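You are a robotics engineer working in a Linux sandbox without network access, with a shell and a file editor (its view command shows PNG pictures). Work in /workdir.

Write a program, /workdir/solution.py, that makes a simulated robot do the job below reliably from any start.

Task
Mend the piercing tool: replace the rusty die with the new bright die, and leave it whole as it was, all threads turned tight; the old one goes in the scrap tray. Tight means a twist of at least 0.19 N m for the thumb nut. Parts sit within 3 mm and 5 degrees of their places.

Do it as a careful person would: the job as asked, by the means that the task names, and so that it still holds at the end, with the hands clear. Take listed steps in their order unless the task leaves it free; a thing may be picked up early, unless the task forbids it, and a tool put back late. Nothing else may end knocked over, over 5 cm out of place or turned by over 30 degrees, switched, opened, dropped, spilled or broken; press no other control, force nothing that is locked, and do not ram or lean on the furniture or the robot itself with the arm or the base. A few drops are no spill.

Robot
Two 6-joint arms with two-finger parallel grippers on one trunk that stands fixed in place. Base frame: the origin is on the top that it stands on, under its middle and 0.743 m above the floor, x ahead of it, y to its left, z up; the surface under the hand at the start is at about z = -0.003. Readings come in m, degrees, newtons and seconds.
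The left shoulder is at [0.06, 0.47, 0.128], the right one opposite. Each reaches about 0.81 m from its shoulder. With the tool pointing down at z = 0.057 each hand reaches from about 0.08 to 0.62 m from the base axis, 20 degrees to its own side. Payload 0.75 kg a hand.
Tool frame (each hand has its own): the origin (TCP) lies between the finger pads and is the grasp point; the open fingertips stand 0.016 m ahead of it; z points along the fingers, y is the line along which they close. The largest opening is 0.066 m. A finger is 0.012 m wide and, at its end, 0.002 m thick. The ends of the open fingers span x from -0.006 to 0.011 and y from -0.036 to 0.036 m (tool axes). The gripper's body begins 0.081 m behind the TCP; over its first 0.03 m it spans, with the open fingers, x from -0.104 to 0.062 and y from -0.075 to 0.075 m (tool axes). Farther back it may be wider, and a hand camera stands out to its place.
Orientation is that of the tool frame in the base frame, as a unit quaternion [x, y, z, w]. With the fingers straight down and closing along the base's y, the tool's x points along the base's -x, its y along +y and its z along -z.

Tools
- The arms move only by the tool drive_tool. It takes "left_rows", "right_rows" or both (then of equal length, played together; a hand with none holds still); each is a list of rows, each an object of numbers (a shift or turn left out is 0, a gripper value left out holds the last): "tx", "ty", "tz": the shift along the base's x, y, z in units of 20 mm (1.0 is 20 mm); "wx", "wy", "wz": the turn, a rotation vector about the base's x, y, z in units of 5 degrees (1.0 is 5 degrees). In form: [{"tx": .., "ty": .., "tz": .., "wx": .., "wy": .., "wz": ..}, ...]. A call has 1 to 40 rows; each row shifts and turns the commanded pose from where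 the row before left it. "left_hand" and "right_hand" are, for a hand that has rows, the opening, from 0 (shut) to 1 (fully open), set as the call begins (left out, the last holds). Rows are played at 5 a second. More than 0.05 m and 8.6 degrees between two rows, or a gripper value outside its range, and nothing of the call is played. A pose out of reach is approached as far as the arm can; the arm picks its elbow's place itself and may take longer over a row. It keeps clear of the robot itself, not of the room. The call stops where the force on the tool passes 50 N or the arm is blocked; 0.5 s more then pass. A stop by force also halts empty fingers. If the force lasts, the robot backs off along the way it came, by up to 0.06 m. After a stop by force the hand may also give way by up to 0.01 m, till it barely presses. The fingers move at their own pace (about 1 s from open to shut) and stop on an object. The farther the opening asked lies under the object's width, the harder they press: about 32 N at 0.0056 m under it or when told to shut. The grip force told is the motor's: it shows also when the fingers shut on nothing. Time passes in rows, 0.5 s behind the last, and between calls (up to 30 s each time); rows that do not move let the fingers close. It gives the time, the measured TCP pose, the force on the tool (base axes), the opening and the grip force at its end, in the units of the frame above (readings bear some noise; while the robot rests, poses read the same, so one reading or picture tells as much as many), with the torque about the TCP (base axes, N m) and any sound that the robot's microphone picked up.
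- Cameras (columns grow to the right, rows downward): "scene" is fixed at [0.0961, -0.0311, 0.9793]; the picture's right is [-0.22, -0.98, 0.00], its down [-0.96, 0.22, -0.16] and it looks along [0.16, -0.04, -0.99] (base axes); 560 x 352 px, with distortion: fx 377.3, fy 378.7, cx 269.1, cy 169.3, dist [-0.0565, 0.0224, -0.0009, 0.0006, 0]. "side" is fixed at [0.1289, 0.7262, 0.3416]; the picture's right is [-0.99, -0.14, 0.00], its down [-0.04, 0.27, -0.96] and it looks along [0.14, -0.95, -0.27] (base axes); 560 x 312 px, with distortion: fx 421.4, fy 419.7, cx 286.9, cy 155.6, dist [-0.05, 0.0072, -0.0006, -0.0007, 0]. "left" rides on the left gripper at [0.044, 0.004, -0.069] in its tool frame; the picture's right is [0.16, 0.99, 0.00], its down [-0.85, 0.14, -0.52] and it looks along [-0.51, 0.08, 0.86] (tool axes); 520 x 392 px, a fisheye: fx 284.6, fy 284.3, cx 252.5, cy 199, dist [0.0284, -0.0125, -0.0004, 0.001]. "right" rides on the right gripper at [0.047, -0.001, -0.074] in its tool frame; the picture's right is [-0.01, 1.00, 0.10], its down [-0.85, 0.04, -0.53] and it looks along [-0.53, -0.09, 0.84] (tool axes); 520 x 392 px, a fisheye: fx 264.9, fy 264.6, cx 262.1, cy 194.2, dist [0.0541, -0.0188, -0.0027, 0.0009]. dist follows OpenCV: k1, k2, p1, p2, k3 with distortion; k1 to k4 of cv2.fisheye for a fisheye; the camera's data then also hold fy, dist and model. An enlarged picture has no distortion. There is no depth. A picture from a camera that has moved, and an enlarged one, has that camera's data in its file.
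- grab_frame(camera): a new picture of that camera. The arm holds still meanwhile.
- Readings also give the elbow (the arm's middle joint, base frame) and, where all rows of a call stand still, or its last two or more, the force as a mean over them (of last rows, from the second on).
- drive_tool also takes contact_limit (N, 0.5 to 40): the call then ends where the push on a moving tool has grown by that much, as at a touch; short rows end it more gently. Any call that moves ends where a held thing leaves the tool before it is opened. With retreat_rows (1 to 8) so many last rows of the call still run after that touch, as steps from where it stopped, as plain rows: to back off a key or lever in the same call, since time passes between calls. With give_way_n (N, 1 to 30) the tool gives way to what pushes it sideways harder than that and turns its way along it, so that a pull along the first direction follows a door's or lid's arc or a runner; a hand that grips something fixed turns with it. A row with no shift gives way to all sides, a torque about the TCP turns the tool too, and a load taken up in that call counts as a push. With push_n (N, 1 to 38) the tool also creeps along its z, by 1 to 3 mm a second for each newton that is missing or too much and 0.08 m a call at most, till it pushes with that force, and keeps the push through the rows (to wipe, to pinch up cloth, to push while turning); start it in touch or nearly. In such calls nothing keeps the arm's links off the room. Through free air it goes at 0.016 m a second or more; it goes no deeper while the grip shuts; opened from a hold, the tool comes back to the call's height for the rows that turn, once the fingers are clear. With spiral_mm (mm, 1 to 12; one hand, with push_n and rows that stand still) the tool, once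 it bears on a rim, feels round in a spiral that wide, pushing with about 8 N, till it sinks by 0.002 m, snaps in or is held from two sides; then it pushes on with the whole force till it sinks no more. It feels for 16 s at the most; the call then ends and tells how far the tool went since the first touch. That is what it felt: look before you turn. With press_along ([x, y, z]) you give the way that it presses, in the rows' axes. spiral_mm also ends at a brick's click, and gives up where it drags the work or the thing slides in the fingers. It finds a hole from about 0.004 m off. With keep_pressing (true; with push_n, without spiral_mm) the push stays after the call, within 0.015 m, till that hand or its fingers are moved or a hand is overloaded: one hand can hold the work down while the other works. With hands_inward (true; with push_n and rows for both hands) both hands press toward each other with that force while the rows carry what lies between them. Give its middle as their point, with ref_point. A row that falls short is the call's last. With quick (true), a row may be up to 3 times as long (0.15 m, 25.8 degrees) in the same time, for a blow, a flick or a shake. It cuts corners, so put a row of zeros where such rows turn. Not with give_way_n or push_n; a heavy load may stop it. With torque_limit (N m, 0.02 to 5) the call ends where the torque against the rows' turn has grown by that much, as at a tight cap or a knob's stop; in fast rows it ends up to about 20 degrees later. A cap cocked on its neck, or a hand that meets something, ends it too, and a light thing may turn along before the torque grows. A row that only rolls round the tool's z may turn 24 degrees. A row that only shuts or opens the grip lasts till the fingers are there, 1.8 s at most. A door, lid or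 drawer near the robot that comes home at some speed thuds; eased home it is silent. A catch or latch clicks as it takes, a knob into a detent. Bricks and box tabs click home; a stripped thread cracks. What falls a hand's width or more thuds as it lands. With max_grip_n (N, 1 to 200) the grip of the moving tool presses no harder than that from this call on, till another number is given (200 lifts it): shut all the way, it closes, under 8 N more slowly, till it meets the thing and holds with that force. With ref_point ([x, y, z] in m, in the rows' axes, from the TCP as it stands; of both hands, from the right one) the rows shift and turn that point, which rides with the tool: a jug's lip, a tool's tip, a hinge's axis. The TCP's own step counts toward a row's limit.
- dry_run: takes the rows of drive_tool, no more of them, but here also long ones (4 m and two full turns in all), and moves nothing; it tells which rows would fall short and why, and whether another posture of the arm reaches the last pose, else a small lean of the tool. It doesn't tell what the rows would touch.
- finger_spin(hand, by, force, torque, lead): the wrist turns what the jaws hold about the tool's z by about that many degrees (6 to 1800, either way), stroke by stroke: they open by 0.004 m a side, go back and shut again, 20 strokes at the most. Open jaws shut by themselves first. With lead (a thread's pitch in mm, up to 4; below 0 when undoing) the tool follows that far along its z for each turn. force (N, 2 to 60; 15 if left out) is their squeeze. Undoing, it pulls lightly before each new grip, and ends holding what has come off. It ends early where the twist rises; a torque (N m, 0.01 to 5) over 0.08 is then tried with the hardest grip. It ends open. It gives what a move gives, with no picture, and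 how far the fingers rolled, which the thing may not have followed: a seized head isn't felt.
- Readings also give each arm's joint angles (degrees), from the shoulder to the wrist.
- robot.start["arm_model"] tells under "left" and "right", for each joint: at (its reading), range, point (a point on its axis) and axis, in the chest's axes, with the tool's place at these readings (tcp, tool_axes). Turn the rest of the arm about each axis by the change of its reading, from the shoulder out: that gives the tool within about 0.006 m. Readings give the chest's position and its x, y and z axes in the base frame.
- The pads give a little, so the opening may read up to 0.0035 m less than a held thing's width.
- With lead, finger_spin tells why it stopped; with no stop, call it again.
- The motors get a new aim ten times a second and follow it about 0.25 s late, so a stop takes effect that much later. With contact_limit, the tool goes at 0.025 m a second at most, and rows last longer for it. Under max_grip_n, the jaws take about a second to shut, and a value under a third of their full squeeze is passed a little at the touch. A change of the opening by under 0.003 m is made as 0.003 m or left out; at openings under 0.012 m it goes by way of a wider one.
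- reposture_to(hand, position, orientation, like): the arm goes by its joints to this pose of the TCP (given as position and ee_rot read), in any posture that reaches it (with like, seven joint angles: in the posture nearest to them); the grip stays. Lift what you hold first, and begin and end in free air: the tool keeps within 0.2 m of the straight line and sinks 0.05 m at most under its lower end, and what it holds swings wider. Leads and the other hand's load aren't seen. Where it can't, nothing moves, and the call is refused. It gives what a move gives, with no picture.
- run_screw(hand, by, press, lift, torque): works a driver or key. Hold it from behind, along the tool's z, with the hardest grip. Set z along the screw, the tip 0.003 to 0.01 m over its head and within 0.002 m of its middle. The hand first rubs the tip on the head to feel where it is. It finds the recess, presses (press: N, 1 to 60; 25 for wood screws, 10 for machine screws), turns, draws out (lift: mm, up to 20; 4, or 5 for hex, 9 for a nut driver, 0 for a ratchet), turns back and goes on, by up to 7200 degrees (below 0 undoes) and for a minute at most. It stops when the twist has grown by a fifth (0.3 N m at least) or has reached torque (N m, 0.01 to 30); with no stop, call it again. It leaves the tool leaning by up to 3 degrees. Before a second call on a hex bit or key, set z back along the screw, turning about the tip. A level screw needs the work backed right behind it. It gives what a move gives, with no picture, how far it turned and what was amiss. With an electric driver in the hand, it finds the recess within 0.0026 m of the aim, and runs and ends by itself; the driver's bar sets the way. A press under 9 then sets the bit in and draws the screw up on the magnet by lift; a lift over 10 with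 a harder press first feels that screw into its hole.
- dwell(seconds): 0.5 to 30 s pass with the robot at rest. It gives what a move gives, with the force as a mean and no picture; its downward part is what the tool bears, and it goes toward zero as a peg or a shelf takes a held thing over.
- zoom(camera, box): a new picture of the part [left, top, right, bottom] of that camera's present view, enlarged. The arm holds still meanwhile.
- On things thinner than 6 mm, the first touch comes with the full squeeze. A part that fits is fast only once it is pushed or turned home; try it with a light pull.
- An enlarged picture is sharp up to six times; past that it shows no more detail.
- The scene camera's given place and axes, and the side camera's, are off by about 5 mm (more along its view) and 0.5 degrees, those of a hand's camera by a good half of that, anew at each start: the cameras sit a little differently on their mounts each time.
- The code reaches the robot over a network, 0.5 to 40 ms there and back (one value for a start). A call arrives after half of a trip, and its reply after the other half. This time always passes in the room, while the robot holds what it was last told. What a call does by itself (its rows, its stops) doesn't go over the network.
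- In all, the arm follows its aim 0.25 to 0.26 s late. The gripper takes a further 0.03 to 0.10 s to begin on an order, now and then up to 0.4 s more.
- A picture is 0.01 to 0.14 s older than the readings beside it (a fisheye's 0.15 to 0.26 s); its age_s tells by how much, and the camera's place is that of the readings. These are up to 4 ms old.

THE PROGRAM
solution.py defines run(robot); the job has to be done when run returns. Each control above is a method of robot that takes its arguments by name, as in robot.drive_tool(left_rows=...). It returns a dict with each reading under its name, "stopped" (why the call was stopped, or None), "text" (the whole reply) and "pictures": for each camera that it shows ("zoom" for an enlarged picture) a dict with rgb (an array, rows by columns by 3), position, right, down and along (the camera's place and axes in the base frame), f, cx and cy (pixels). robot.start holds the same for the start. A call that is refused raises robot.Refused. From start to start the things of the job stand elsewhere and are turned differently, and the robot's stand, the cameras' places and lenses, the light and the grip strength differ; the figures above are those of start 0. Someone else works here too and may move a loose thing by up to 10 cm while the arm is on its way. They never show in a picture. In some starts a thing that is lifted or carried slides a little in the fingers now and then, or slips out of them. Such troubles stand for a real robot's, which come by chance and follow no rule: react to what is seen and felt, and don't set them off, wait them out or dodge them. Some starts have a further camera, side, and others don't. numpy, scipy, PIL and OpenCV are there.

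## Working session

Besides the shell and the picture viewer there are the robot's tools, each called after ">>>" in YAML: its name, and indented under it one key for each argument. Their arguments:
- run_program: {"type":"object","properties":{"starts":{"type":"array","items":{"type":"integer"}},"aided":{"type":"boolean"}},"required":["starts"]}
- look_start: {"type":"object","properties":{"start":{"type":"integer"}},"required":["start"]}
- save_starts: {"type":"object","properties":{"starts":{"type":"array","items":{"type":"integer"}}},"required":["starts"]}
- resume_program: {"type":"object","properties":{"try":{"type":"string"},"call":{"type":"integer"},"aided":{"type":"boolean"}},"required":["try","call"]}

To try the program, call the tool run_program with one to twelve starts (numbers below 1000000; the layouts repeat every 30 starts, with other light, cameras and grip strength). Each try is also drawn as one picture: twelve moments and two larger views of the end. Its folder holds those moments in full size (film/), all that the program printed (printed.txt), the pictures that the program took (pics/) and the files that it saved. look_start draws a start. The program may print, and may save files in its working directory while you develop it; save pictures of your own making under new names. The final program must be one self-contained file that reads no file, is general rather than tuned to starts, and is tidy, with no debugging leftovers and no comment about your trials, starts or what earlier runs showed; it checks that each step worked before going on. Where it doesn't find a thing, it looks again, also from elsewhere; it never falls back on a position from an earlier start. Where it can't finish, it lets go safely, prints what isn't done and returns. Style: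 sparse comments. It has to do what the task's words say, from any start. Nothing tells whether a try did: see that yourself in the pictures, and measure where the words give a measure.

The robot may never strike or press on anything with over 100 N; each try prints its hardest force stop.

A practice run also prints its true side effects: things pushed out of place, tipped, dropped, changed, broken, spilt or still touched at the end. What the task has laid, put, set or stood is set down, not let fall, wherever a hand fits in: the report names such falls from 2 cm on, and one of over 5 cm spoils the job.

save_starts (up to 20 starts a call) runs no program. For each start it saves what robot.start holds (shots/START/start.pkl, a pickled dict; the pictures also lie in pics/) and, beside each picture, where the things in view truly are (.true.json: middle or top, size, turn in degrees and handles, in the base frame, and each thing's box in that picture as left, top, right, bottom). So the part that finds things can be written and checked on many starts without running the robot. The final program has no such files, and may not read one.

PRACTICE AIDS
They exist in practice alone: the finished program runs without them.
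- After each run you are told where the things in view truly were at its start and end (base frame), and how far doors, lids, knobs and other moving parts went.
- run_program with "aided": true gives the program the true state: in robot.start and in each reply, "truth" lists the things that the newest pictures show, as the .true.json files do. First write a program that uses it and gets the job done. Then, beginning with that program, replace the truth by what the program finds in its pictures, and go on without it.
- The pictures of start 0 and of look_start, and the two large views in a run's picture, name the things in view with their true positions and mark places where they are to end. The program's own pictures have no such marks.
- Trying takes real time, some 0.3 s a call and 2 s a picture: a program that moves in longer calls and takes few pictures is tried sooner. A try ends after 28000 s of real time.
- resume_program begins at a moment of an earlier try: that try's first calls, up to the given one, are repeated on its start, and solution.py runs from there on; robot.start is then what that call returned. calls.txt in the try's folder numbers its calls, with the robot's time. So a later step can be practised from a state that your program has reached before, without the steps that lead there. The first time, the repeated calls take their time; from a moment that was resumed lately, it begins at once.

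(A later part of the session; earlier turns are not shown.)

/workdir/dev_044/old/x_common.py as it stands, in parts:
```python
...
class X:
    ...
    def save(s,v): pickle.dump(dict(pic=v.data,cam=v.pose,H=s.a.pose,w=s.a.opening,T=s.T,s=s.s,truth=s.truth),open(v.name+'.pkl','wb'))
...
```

View /workdir/z500.png

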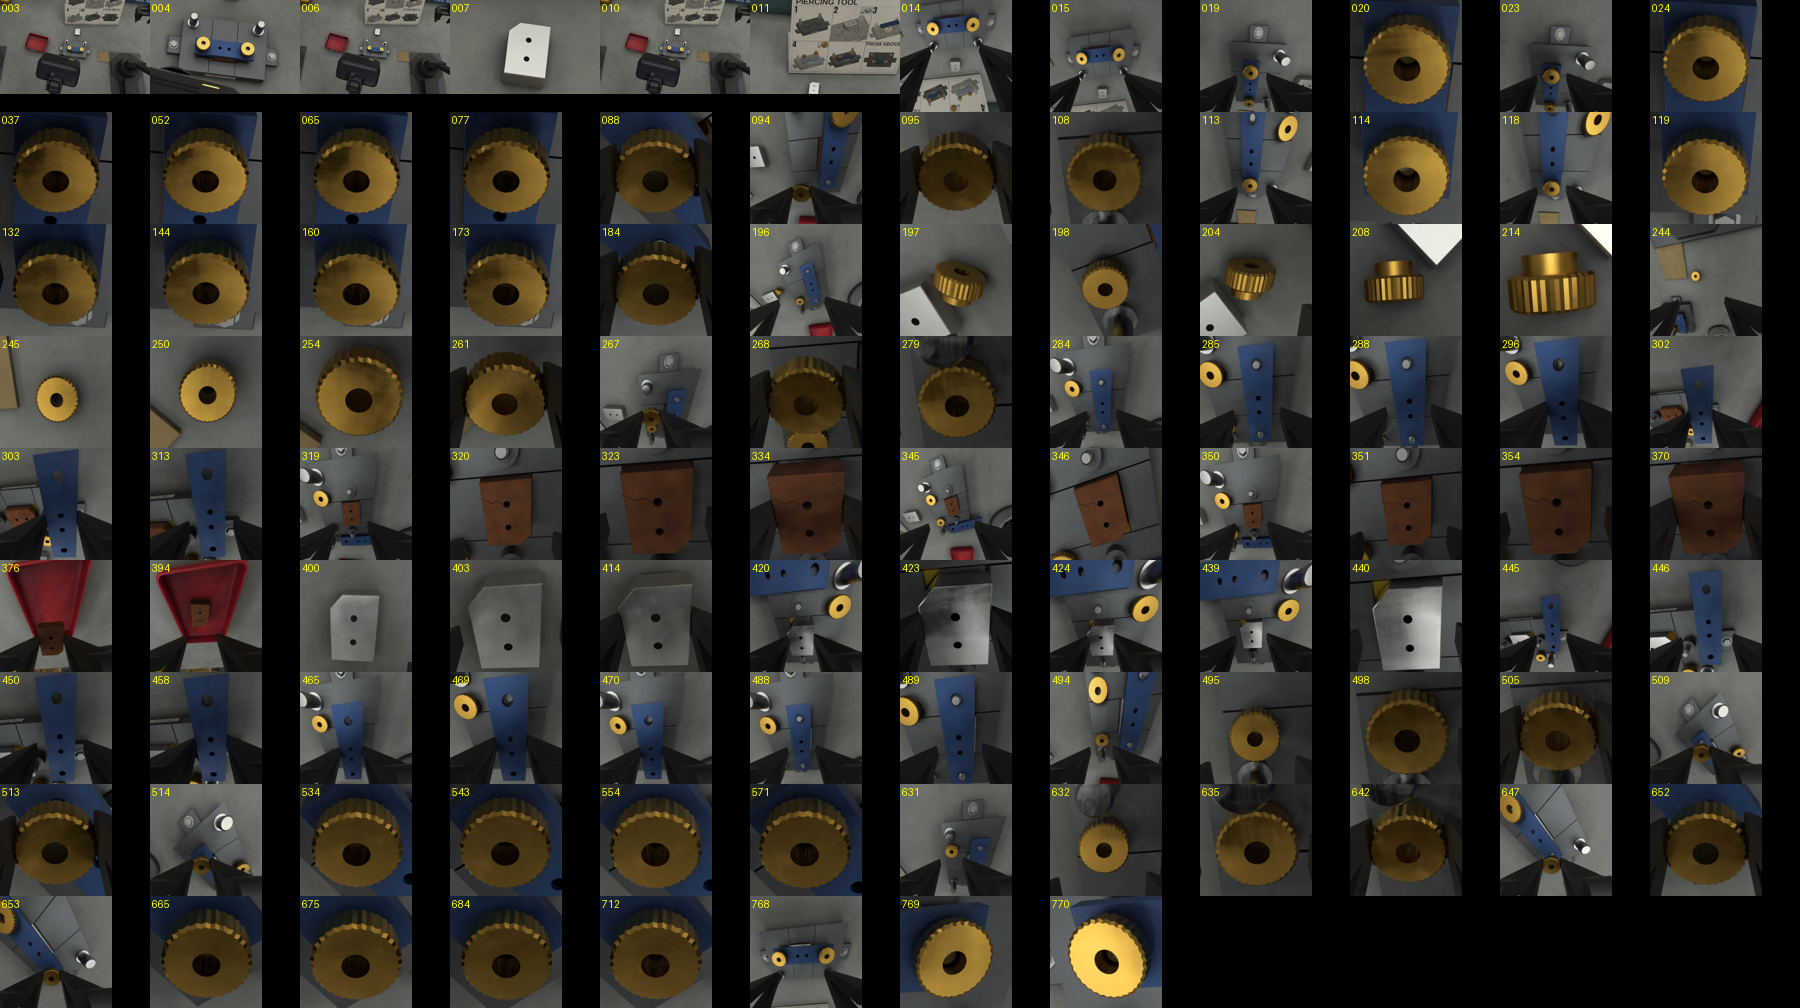

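View /workdir/z504.png

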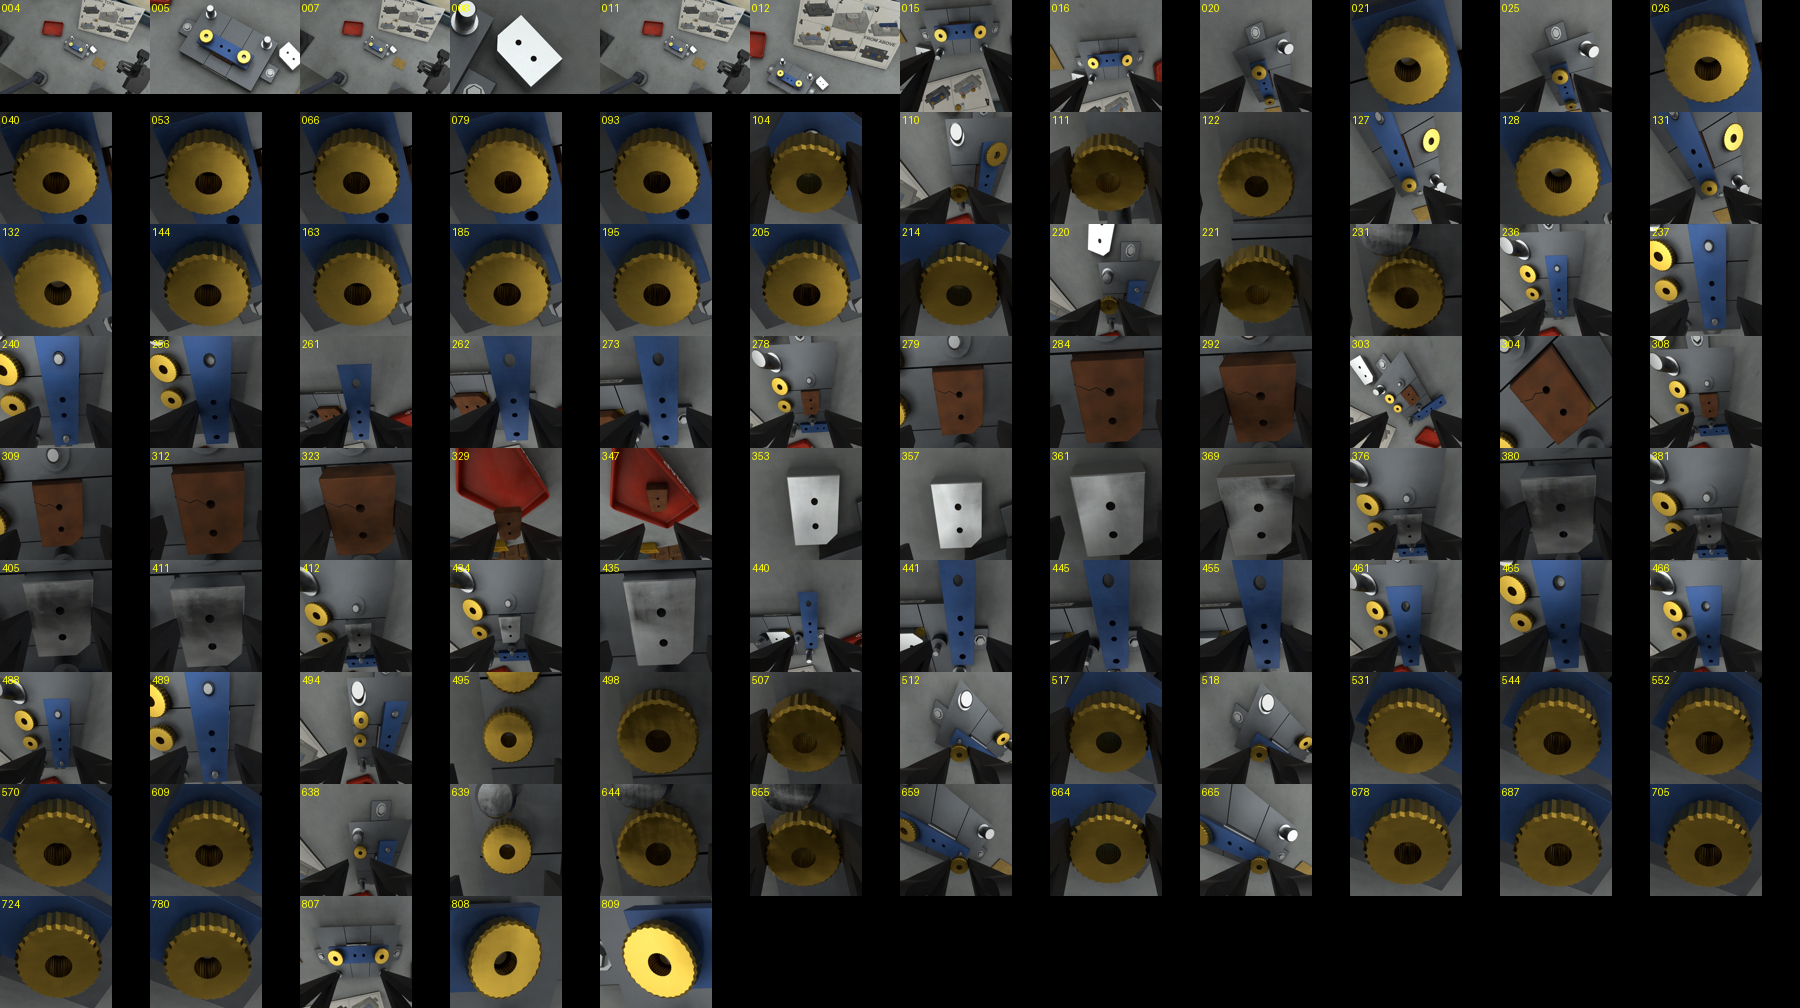

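```bash
cd /workdir && cat > zm2.py <<'E'
import sys,glob
from PIL import Image, ImageDraw
out=sys.argv[1]; w,h,c=76,72,26
rows=[]
for r in sys.argv[2:]:
    fs=sorted(glob.glob(f'runs/{r}/pics/*zoom*.png'))[6:]
    im=Image.new('RGB',(w*c,h*((len(fs)+c-1)//c)+14))
    ImageDraw.Draw(im).text((2,1),r,fill=(255,255,255))
    for i,f in enumerate(fs):
        t=Image.open(f).convert('RGB'); t.thumbnail((w,h)); ImageDraw.Draw(t).text((2,2),f.split('/')[-1][:3],fill=(255,255,0))
        im.paste(t,(w*(i%c),14+h*(i//c)))
    rows.append(im)
W=Image.new('RGB',(w*c,sum(r.height for r in rows))); y=0
for r in rows: W.paste(r,(0,y)); y+=r.height
W.save(out)
E
python zm2.py za.png 046_start501 046_start502 046_start503 046_start505 046_start506; python zm2.py zb.png 046_start507 046_start508 046_start509 046_start510 046_start511
```

```text
(no output)
```

View /workdir/za.png

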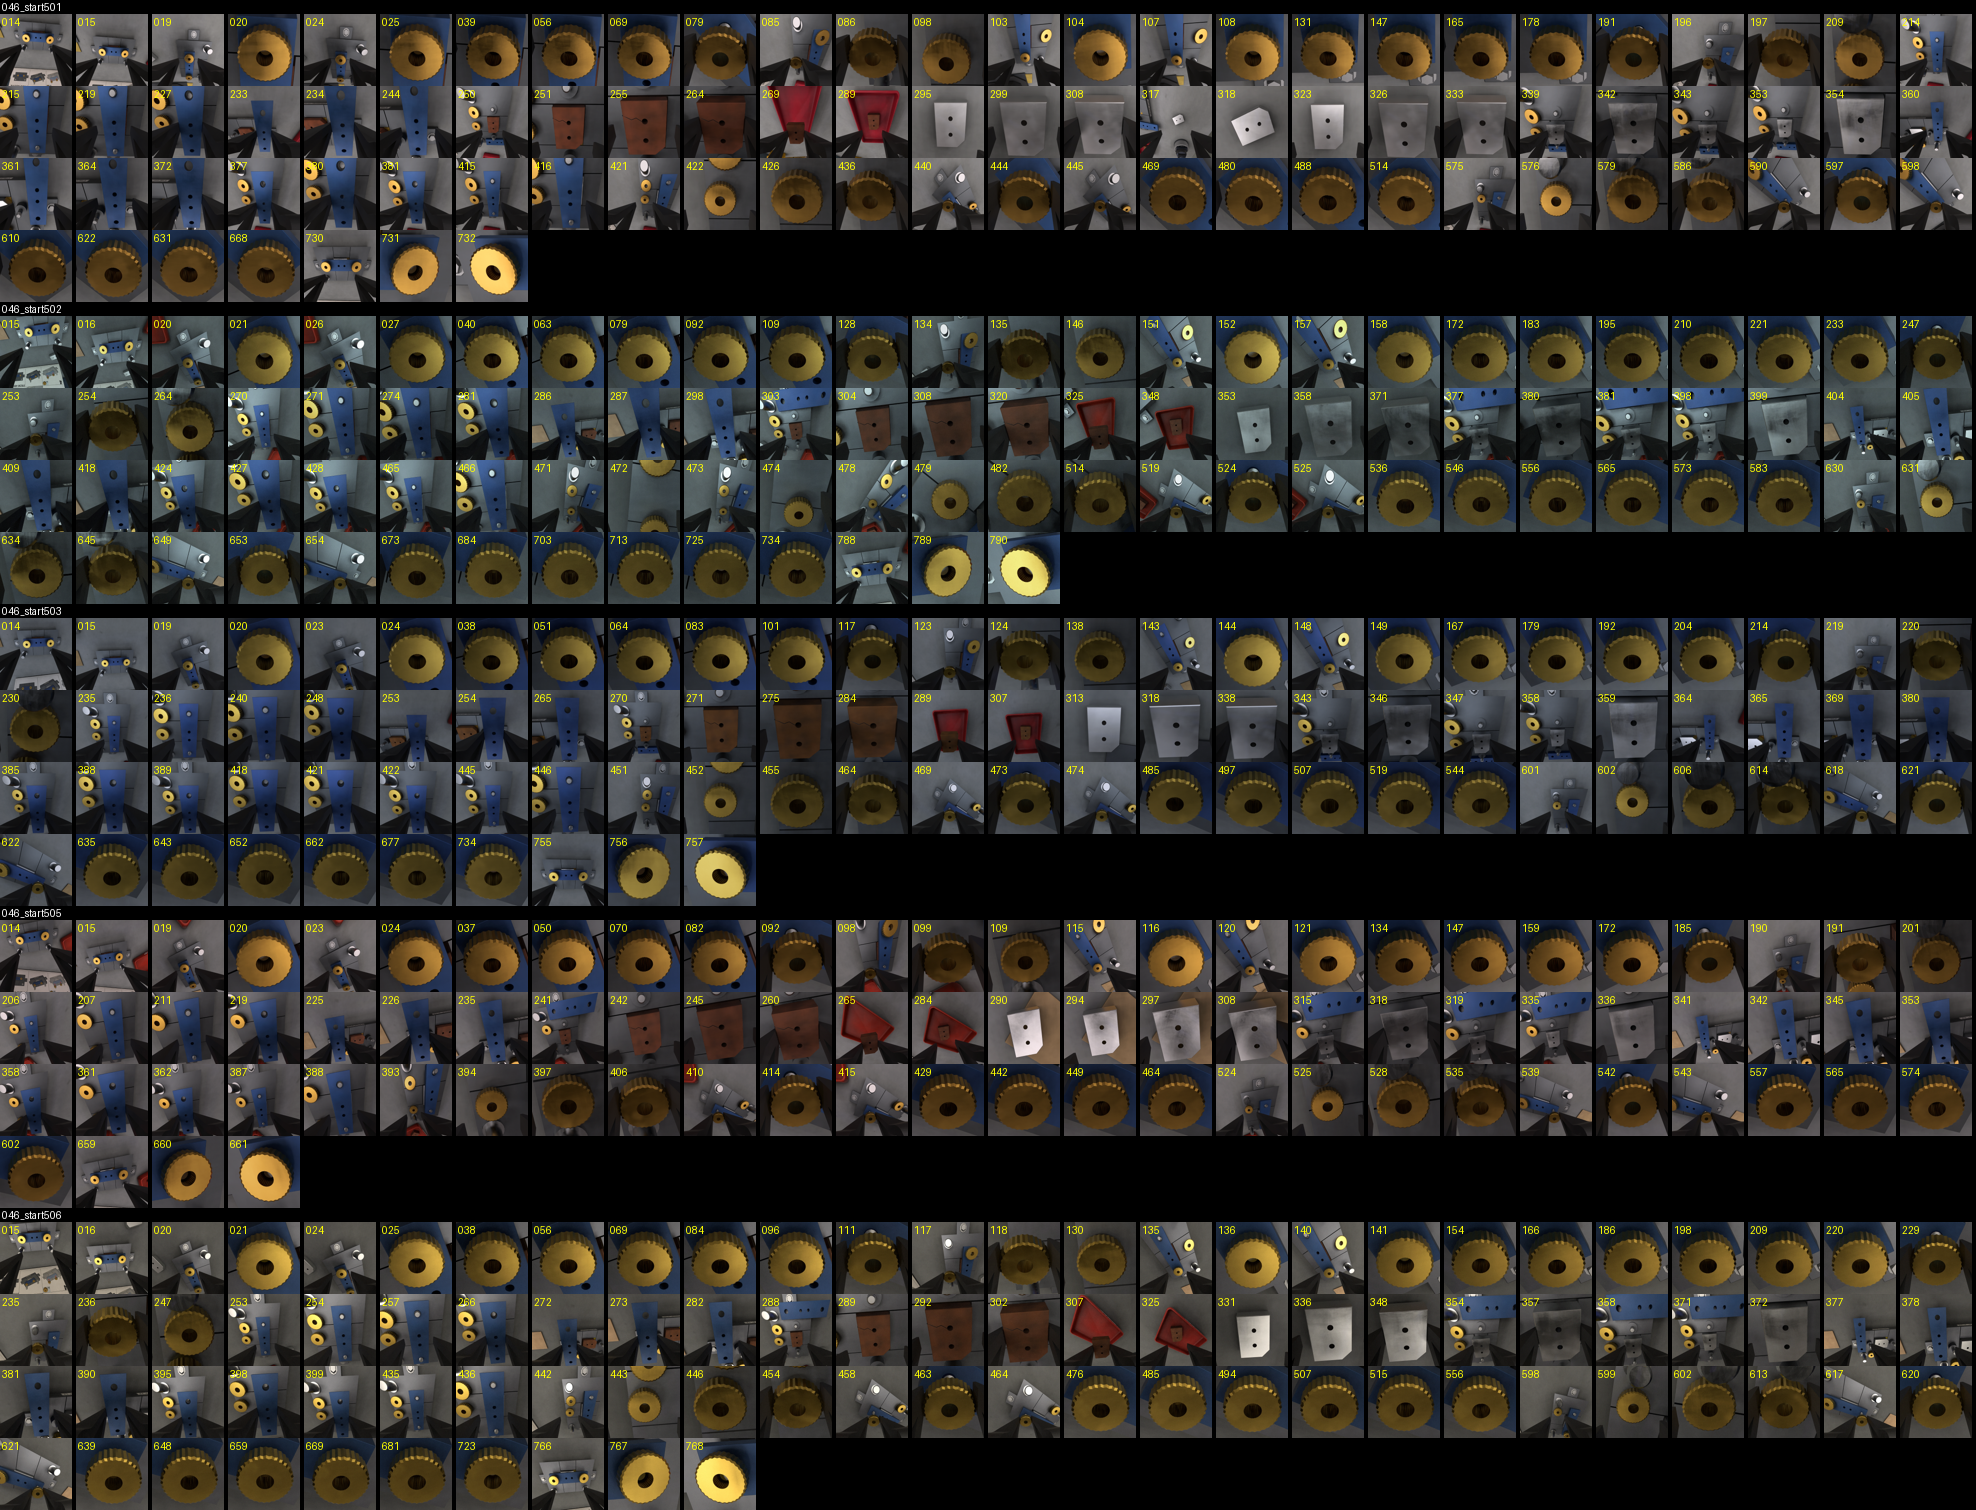

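View /workdir/zb.png

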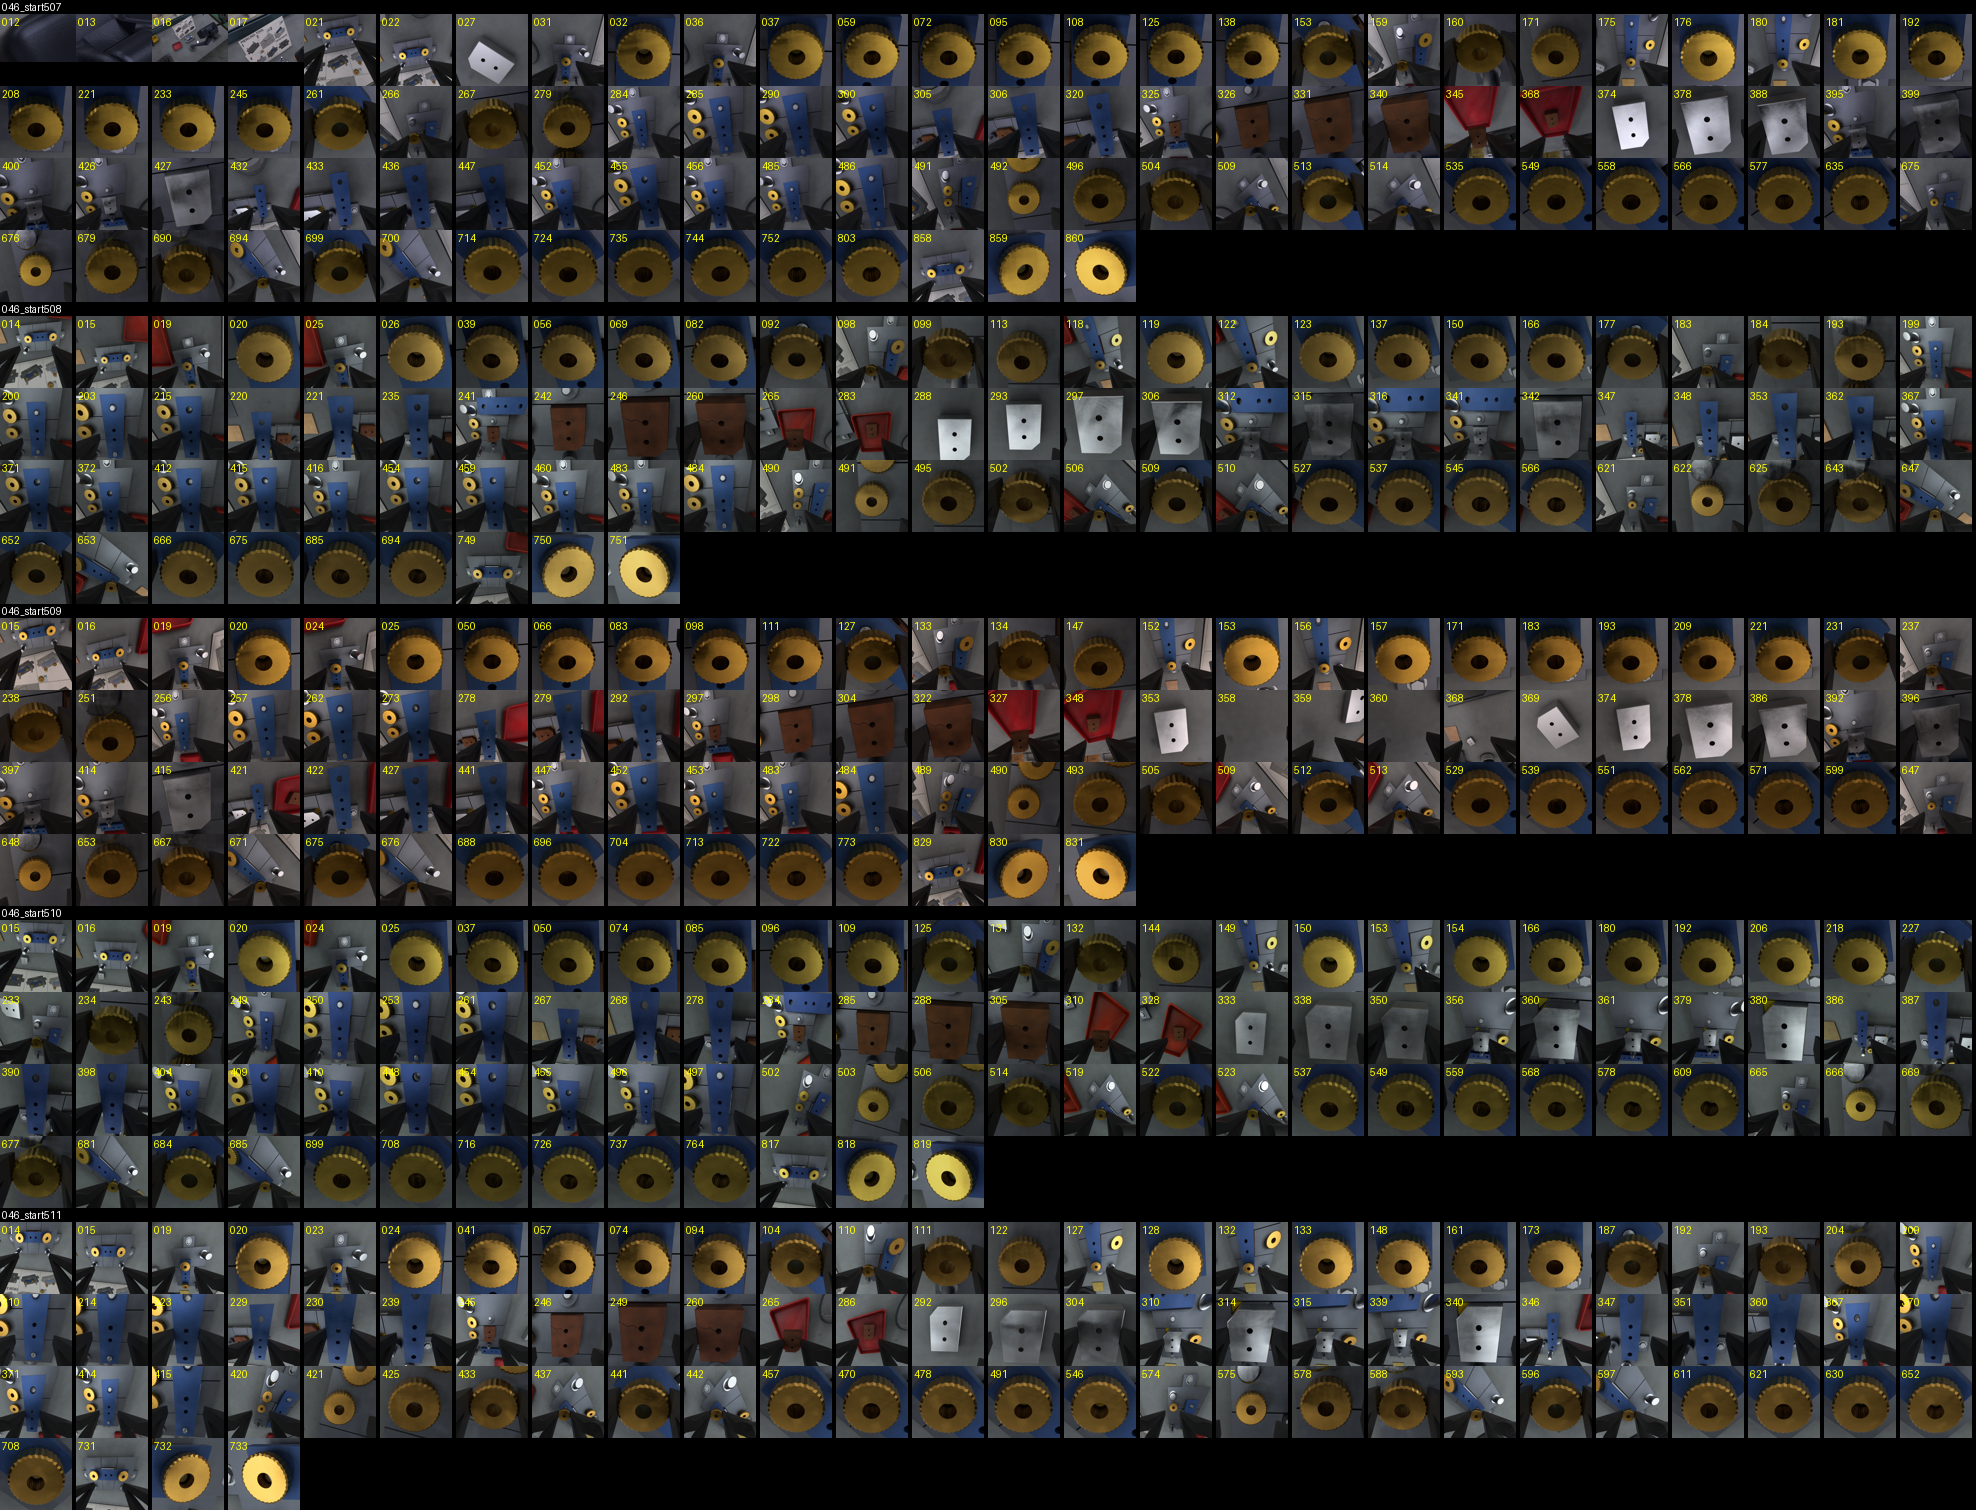

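>>> run_program:
  starts: [512,513,514,515,516,517,518,519,520,521,522,523]

```text
start 512: the program ran to its end; ended at 716 s after 709 calls; force stops 0; side effects: none; picture: runs/047_start512/film.png
truly, at the start (base frame, m): bright die middle [0.164, -0.032, 0.007], turned -46.0 degrees; stripper plate middle [0.233, -0.061, 0.039], turned -96.0 degrees; thumb nut middle [0.238, -0.021, 0.053], turned -96.0 degrees; thumb nut middle [0.229, -0.101, 0.053], turned 107.0 degrees; rusty die middle [0.233, -0.061, 0.024], turned -96.0 degrees; scrap tray top [0.129, 0.149, 0.001], turned -95.0 degrees; tool leaflet middle [0.522, -0.206, 0.128], turned -115.0 degrees; scrap tray middle [0.129, 0.149, 0.012], turned -95.0 degrees
truly, at the end (base frame, m): bright die middle [0.233, -0.061, 0.024], turned -96.0 degrees; stripper plate middle [0.233, -0.06, 0.039], turned -96.0 degrees; thumb nut middle [0.238, -0.021, 0.053], turned 104.0 degrees; thumb nut middle [0.229, -0.101, 0.053], turned -40.0 degrees; rusty die middle [0.128, 0.155, 0.01], turned -97.0 degrees; scrap tray top [0.129, 0.151, 0.001], turned -95.0 degrees; scrap tray middle [0.129, 0.151, 0.012], turned -95.0 degrees; tool leaflet middle [0.522, -0.206, 0.128], turned -115.0 degrees
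Done: the bright die is fitted, both nuts are tight and the rusty die is in the scrap tray.

start 513: the program ran to its end; ended at 728 s after 679 calls; force stops 0; side effects: none; picture: runs/047_start513/film.png
truly, at the start (base frame, m): bright die middle [0.203, -0.408, 0.005], turned 135.0 degrees; stripper plate middle [0.205, -0.084, 0.04], turned -87.0 degrees; thumb nut middle [0.203, -0.042, 0.054], turned -87.0 degrees; thumb nut middle [0.208, -0.126, 0.054], turned -87.0 degrees; rusty die middle [0.205, -0.084, 0.024], turned -87.0 degrees; scrap tray top [0.196, 0.193, -0.001], turned -83.0 degrees; die bench bin middle [0.523, 0.517, 0.027], turned -24.0 degrees; tool leaflet middle [0.46, -0.182, 0.119], turned -90.0 degrees; scrap tray middle [0.196, 0.193, 0.011], turned -83.0 degrees; boxed wall switch middle [0.77, 0.306, 0.091], turned 44.0 degrees
truly, at the end (base frame, m): bright die middle [0.205, -0.084, 0.024], turned -87.0 degrees; stripper plate middle [0.206, -0.083, 0.039], turned -86.0 degrees; thumb nut middle [0.203, -0.042, 0.054], turned 16.0 degrees; thumb nut middle [0.208, -0.126, 0.054], turned 7.0 degrees; rusty die middle [0.192, 0.19, 0.009], turned -103.0 degrees; scrap tray top [0.196, 0.193, -0.001], turned -83.0 degrees; scrap tray middle [0.196, 0.193, 0.011], turned -83.0 degrees; die bench bin middle [0.523, 0.517, 0.027], turned -24.0 degrees; tool leaflet middle [0.46, -0.182, 0.119], turned -90.0 degrees
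Done: the bright die is fitted, both nuts are tight and the rusty die is in the scrap tray.

start 514: the program ran to its end; ended at 715 s after 679 calls; force stops 0; side effects: none; picture: runs/047_start514/film.png
truly, at the start (base frame, m): bright die middle [0.122, -0.12, 0.002], turned 174.0 degrees; stripper plate middle [0.254, -0.173, 0.036], turned -96.0 degrees; thumb nut middle [0.259, -0.13, 0.052], turned 45.0 degrees; thumb nut middle [0.249, -0.215, 0.051], turned -96.0 degrees; rusty die middle [0.254, -0.173, 0.02], turned -96.0 degrees; scrap tray top [0.31, 0.07, -0.004], turned -100.0 degrees; die bench bin middle [0.658, 0.402, 0.02], turned -108.0 degrees; tool leaflet middle [0.574, -0.177, 0.116], turned -98.0 degrees
truly, at the end (base frame, m): bright die middle [0.254, -0.173, 0.02], turned -96.0 degrees; stripper plate middle [0.255, -0.173, 0.036], turned -96.0 degrees; thumb nut middle [0.259, -0.13, 0.051], turned -25.0 degrees; thumb nut middle [0.249, -0.215, 0.051], turned 111.0 degrees; rusty die middle [0.307, 0.053, 0.005], turned -114.0 degrees; scrap tray top [0.31, 0.07, -0.004], turned -100.0 degrees
Done: the bright die is fitted, both nuts are tight and the rusty die is in the scrap tray.

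start 515: the program ran to its end; ended at 711 s after 671 calls; force stops 0; side effects: none; picture: runs/047_start515/film.png
truly, at the start (base frame, m): bright die middle [0.204, -0.331, 0.003], turned 104.0 degrees; stripper plate middle [0.287, -0.143, 0.037], turned -86.0 degrees; thumb nut middle [0.284, -0.101, 0.053], turned -38.0 degrees; thumb nut middle [0.29, -0.185, 0.053], turned 113.0 degrees; rusty die middle [0.287, -0.143, 0.022], turned -86.0 degrees; scrap tray top [0.26, 0.074, -0.003], turned -81.0 degrees; die bench bin middle [0.563, 0.451, 0.022], turned -74.0 degrees; tool leaflet middle [0.556, -0.178, 0.133], turned -69.0 degrees
truly, at the end (base frame, m): bright die middle [0.287, -0.143, 0.022], turned -86.0 degrees; stripper plate middle [0.287, -0.142, 0.037], turned -86.0 degrees; thumb nut middle [0.284, -0.101, 0.051], turned 100.0 degrees; thumb nut middle [0.29, -0.185, 0.051], turned -178.0 degrees; rusty die middle [0.265, 0.056, 0.007], turned -110.0 degrees; scrap tray top [0.262, 0.076, -0.003], turned -81.0 degrees; die bench bin middle [0.563, 0.451, 0.022], turned -74.0 degrees; tool leaflet middle [0.556, -0.178, 0.133], turned -69.0 degrees
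Done: the bright die is fitted, both nuts are tight and the rusty die is in the scrap tray.

start 516: the program ran to its end; ended at 709 s after 697 calls; force stops 0; side effects: none; picture: runs/047_start516/film.png
truly, at the start (base frame, m): bright die middle [0.254, -0.463, 0.001], turned -16.0 degrees; stripper plate middle [0.306, -0.149, 0.034], turned -87.0 degrees; thumb nut middle [0.304, -0.109, 0.05], turned 131.0 degrees; thumb nut middle [0.308, -0.189, 0.05], turned 160.0 degrees; rusty die middle [0.306, -0.149, 0.019], turned -87.0 degrees; scrap tray top [0.286, 0.109, -0.004], turned -117.0 degrees; die bench bin middle [0.601, 0.475, 0.02], turned -89.0 degrees; tool leaflet middle [0.55, -0.177, 0.125], turned -75.0 degrees
truly, at the end (base frame, m): bright die middle [0.306, -0.149, 0.019], turned -87.0 degrees; stripper plate middle [0.306, -0.148, 0.034], turned -87.0 degrees; thumb nut middle [0.304, -0.109, 0.048], turned 39.0 degrees; thumb nut middle [0.308, -0.189, 0.048], turned 57.0 degrees; rusty die middle [0.284, 0.111, 0.005], turned -113.0 degrees; scrap tray top [0.288, 0.112, -0.004], turned -117.0 degrees; die bench bin middle [0.601, 0.475, 0.02], turned -89.0 degrees; scrap tray middle [0.288, 0.112, 0.007], turned -117.0 degrees
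Done: the bright die is fitted, both nuts are tight and the rusty die is in the scrap tray.

start 517: the program ran to its end; ended at 839 s after 852 calls; force stops 0; side effects: none; picture: runs/047_start517/film.png
truly, at the start (base frame, m): bright die middle [0.207, -0.262, 0.002], turned 86.0 degrees; stripper plate middle [0.339, -0.168, 0.036], turned -85.0 degrees; thumb nut middle [0.336, -0.126, 0.05], turned -85.0 degrees; thumb nut middle [0.343, -0.21, 0.05], turned -85.0 degrees; rusty die middle [0.339, -0.168, 0.02], turned -85.0 degrees; scrap tray top [0.339, 0.073, -0.004], turned -43.0 degrees; scrap tray middle [0.339, 0.073, 0.008], turned -43.0 degrees; tool leaflet middle [0.605, -0.105, 0.128], turned -86.0 degrees
truly, at the end (base frame, m): bright die middle [0.339, -0.168, 0.02], turned -85.0 degrees; stripper plate middle [0.339, -0.168, 0.036], turned -85.0 degrees; thumb nut middle [0.336, -0.126, 0.05], turned -70.0 degrees; thumb nut middle [0.343, -0.21, 0.05], turned -81.0 degrees; rusty die middle [0.337, 0.07, 0.006], turned -116.0 degrees; scrap tray top [0.34, 0.074, -0.004], turned -43.0 degrees
Done: the bright die is fitted, both nuts are tight and the rusty die is in the scrap tray.

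start 518: the program ran to its end; ended at 738 s after 721 calls; force stops 0; side effects: none; picture: runs/047_start518/film.png
truly, at the start (base frame, m): bright die middle [0.134, -0.076, 0.003], turned 42.0 degrees; stripper plate middle [0.289, -0.121, 0.036], turned -86.0 degrees; thumb nut middle [0.286, -0.081, 0.05], turned 111.0 degrees; thumb nut middle [0.292, -0.161, 0.05], turned -86.0 degrees; rusty die middle [0.289, -0.121, 0.021], turned -86.0 degrees; scrap tray top [0.223, 0.127, -0.002], turned -83.0 degrees; scrap tray middle [0.223, 0.127, 0.008], turned -83.0 degrees; tool leaflet middle [0.592, -0.07, 0.125], turned -85.0 degrees
truly, at the end (base frame, m): bright die middle [0.289, -0.121, 0.021], turned -86.0 degrees; stripper plate middle [0.289, -0.121, 0.036], turned -85.0 degrees; thumb nut middle [0.286, -0.081, 0.05], turned -141.0 degrees; thumb nut middle [0.292, -0.161, 0.05], turned 2.0 degrees; rusty die middle [0.224, 0.115, 0.007], turned -105.0 degrees; scrap tray top [0.223, 0.129, -0.002], turned -83.0 degrees; scrap tray middle [0.223, 0.129, 0.008], turned -83.0 degrees; die bench bin middle [0.61, 0.437, 0.025], turned -110.0 degrees
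Done: the bright die is fitted, both nuts are tight and the rusty die is in the scrap tray.

start 519: the program ran to its end; ended at 850 s after 808 calls; force stops 0; side effects: none; picture: runs/047_start519/film.png
truly, at the start (base frame, m): bright die middle [0.263, -0.385, 0.012], turned -105.0 degrees; stripper plate middle [0.283, -0.133, 0.043], turned -91.0 degrees; thumb nut middle [0.284, -0.09, 0.057], turned -91.0 degrees; thumb nut middle [0.282, -0.175, 0.058], turned 2.0 degrees; rusty die middle [0.283, -0.133, 0.027], turned -91.0 degrees; scrap tray top [0.166, 0.046, 0.002], turned -95.0 degrees; die bench bin middle [0.623, 0.432, 0.027], turned -58.0 degrees; tool leaflet middle [0.523, -0.233, 0.129], turned -98.0 degrees
truly, at the end (base frame, m): bright die middle [0.283, -0.132, 0.027], turned -91.0 degrees; stripper plate middle [0.283, -0.133, 0.043], turned -91.0 degrees; thumb nut middle [0.284, -0.09, 0.057], turned -175.0 degrees; thumb nut middle [0.282, -0.175, 0.057], turned -6.0 degrees; rusty die middle [0.165, 0.028, 0.012], turned -102.0 degrees; scrap tray top [0.166, 0.046, 0.002], turned -95.0 degrees; tool leaflet middle [0.523, -0.233, 0.129], turned -98.0 degrees
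Done: the bright die is fitted, both nuts are tight and the rusty die is in the scrap tray.

start 520: the program ran to its end; ended at 755 s after 739 calls; force stops 0; side effects: none; picture: runs/047_start520/film.png
truly, at the start (base frame, m): bright die middle [0.285, -0.267, 0.005], turned 136.0 degrees; stripper plate middle [0.325, -0.08, 0.035], turned -85.0 degrees; thumb nut middle [0.322, -0.04, 0.049], turned -85.0 degrees; thumb nut middle [0.329, -0.12, 0.051], turned 147.0 degrees; rusty die middle [0.325, -0.08, 0.02], turned -85.0 degrees; scrap tray top [0.207, 0.056, -0.003], turned -90.0 degrees; scrap tray middle [0.207, 0.056, 0.008], turned -90.0 degrees; tool leaflet middle [0.552, -0.106, 0.116], turned -103.0 degrees
truly, at the end (base frame, m): bright die middle [0.326, -0.08, 0.02], turned -85.0 degrees; stripper plate middle [0.325, -0.08, 0.035], turned -85.0 degrees; thumb nut middle [0.322, -0.04, 0.049], turned -57.0 degrees; thumb nut middle [0.329, -0.12, 0.049], turned -136.0 degrees; rusty die middle [0.207, 0.034, 0.006], turned -105.0 degrees; scrap tray top [0.207, 0.056, -0.003], turned -90.0 degrees; die bench bin middle [0.583, 0.519, 0.024], turned -30.0 degrees
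Done: the bright die is fitted, both nuts are tight and the rusty die is in the scrap tray.

start 521: the program ran to its end; ended at 651 s after 652 calls; force stops 0; side effects: none; picture: runs/047_start521/film.png
truly, at the start (base frame, m): bright die middle [0.196, -0.283, 0.009], turned 62.0 degrees; stripper plate middle [0.211, -0.077, 0.039], turned -84.0 degrees; thumb nut middle [0.206, -0.036, 0.054], turned -113.0 degrees; thumb nut middle [0.215, -0.118, 0.054], turned -59.0 degrees; rusty die middle [0.211, -0.077, 0.023], turned -84.0 degrees; scrap tray top [0.109, 0.144, 0.0], turned -86.0 degrees; die bench bin middle [0.463, 0.556, 0.026], turned -109.0 degrees; tool leaflet middle [0.474, -0.097, 0.13], turned -96.0 degrees; boxed wall switch middle [0.797, 0.31, 0.089], turned 41.0 degrees
truly, at the end (base frame, m): bright die middle [0.211, -0.077, 0.023], turned -84.0 degrees; stripper plate middle [0.211, -0.076, 0.039], turned -84.0 degrees; thumb nut middle [0.206, -0.036, 0.053], turned 10.0 degrees; thumb nut middle [0.215, -0.118, 0.053], turned 54.0 degrees; rusty die middle [0.11, 0.138, 0.009], turned -93.0 degrees; scrap tray top [0.109, 0.144, 0.0], turned -86.0 degrees; die bench bin middle [0.463, 0.556, 0.026], turned -109.0 degrees; scrap tray middle [0.109, 0.144, 0.011], turned -86.0 degrees
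Done: the bright die is fitted, both nuts are tight and the rusty die is in the scrap tray.

start 522: the program ran to its end; ended at 860 s after 820 calls; force stops 0; side effects: none; picture: runs/047_start522/film.png
truly, at the start (base frame, m): bright die middle [0.013, -0.187, 0.007], turned -64.0 degrees; stripper plate middle [0.217, -0.074, 0.041], turned -88.0 degrees; thumb nut middle [0.215, -0.032, 0.057], turned -173.0 degrees; thumb nut middle [0.218, -0.116, 0.055], turned -88.0 degrees; rusty die middle [0.217, -0.074, 0.025], turned -88.0 degrees; scrap tray top [0.215, 0.169, 0.001], turned -67.0 degrees; scrap tray middle [0.215, 0.169, 0.011], turned -67.0 degrees; tool leaflet middle [0.57, -0.145, 0.134], turned -87.0 degrees
truly, at the end (base frame, m): bright die middle [0.217, -0.074, 0.025], turned -88.0 degrees; stripper plate middle [0.217, -0.074, 0.041], turned -88.0 degrees; thumb nut middle [0.215, -0.032, 0.055], turned 177.0 degrees; thumb nut middle [0.218, -0.116, 0.055], turned 158.0 degrees; rusty die middle [0.216, 0.153, 0.01], turned -105.0 degrees; scrap tray top [0.215, 0.169, 0.001], turned -67.0 degrees; scrap tray middle [0.215, 0.169, 0.011], turned -67.0 degrees; die bench bin middle [0.535, 0.525, 0.026], turned -26.0 degrees
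Done: the bright die is fitted, both nuts are tight and the rusty die is in the scrap tray.

start 523: the program ran to its end; ended at 770 s after 727 calls; force stops 0; side effects: none; picture: runs/047_start523/film.png
truly, at the start (base frame, m): bright die middle [0.162, -0.337, 0.003], turned 172.0 degrees; stripper plate middle [0.168, -0.184, 0.035], turned -96.0 degrees; thumb nut middle [0.172, -0.143, 0.051], turned 112.0 degrees; thumb nut middle [0.163, -0.226, 0.05], turned 154.0 degrees; rusty die middle [0.168, -0.184, 0.02], turned -96.0 degrees; scrap tray top [0.143, 0.017, -0.005], turned -88.0 degrees; die bench bin middle [0.625, 0.372, 0.024], turned -95.0 degrees; tool leaflet middle [0.457, -0.121, 0.133], turned -78.0 degrees
truly, at the end (base frame, m): bright die middle [0.167, -0.184, 0.02], turned -96.0 degrees; stripper plate middle [0.168, -0.184, 0.035], turned -96.0 degrees; thumb nut middle [0.172, -0.143, 0.049], turned 147.0 degrees; thumb nut middle [0.163, -0.226, 0.049], turned 138.0 degrees; rusty die middle [0.143, -0.002, 0.005], turned -100.0 degrees; scrap tray top [0.143, 0.017, -0.005], turned -88.0 degrees; tool leaflet middle [0.457, -0.121, 0.133], turned -78.0 degrees
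Done: the bright die is fitted, both nuts are tight and the rusty die is in the scrap tray.
```

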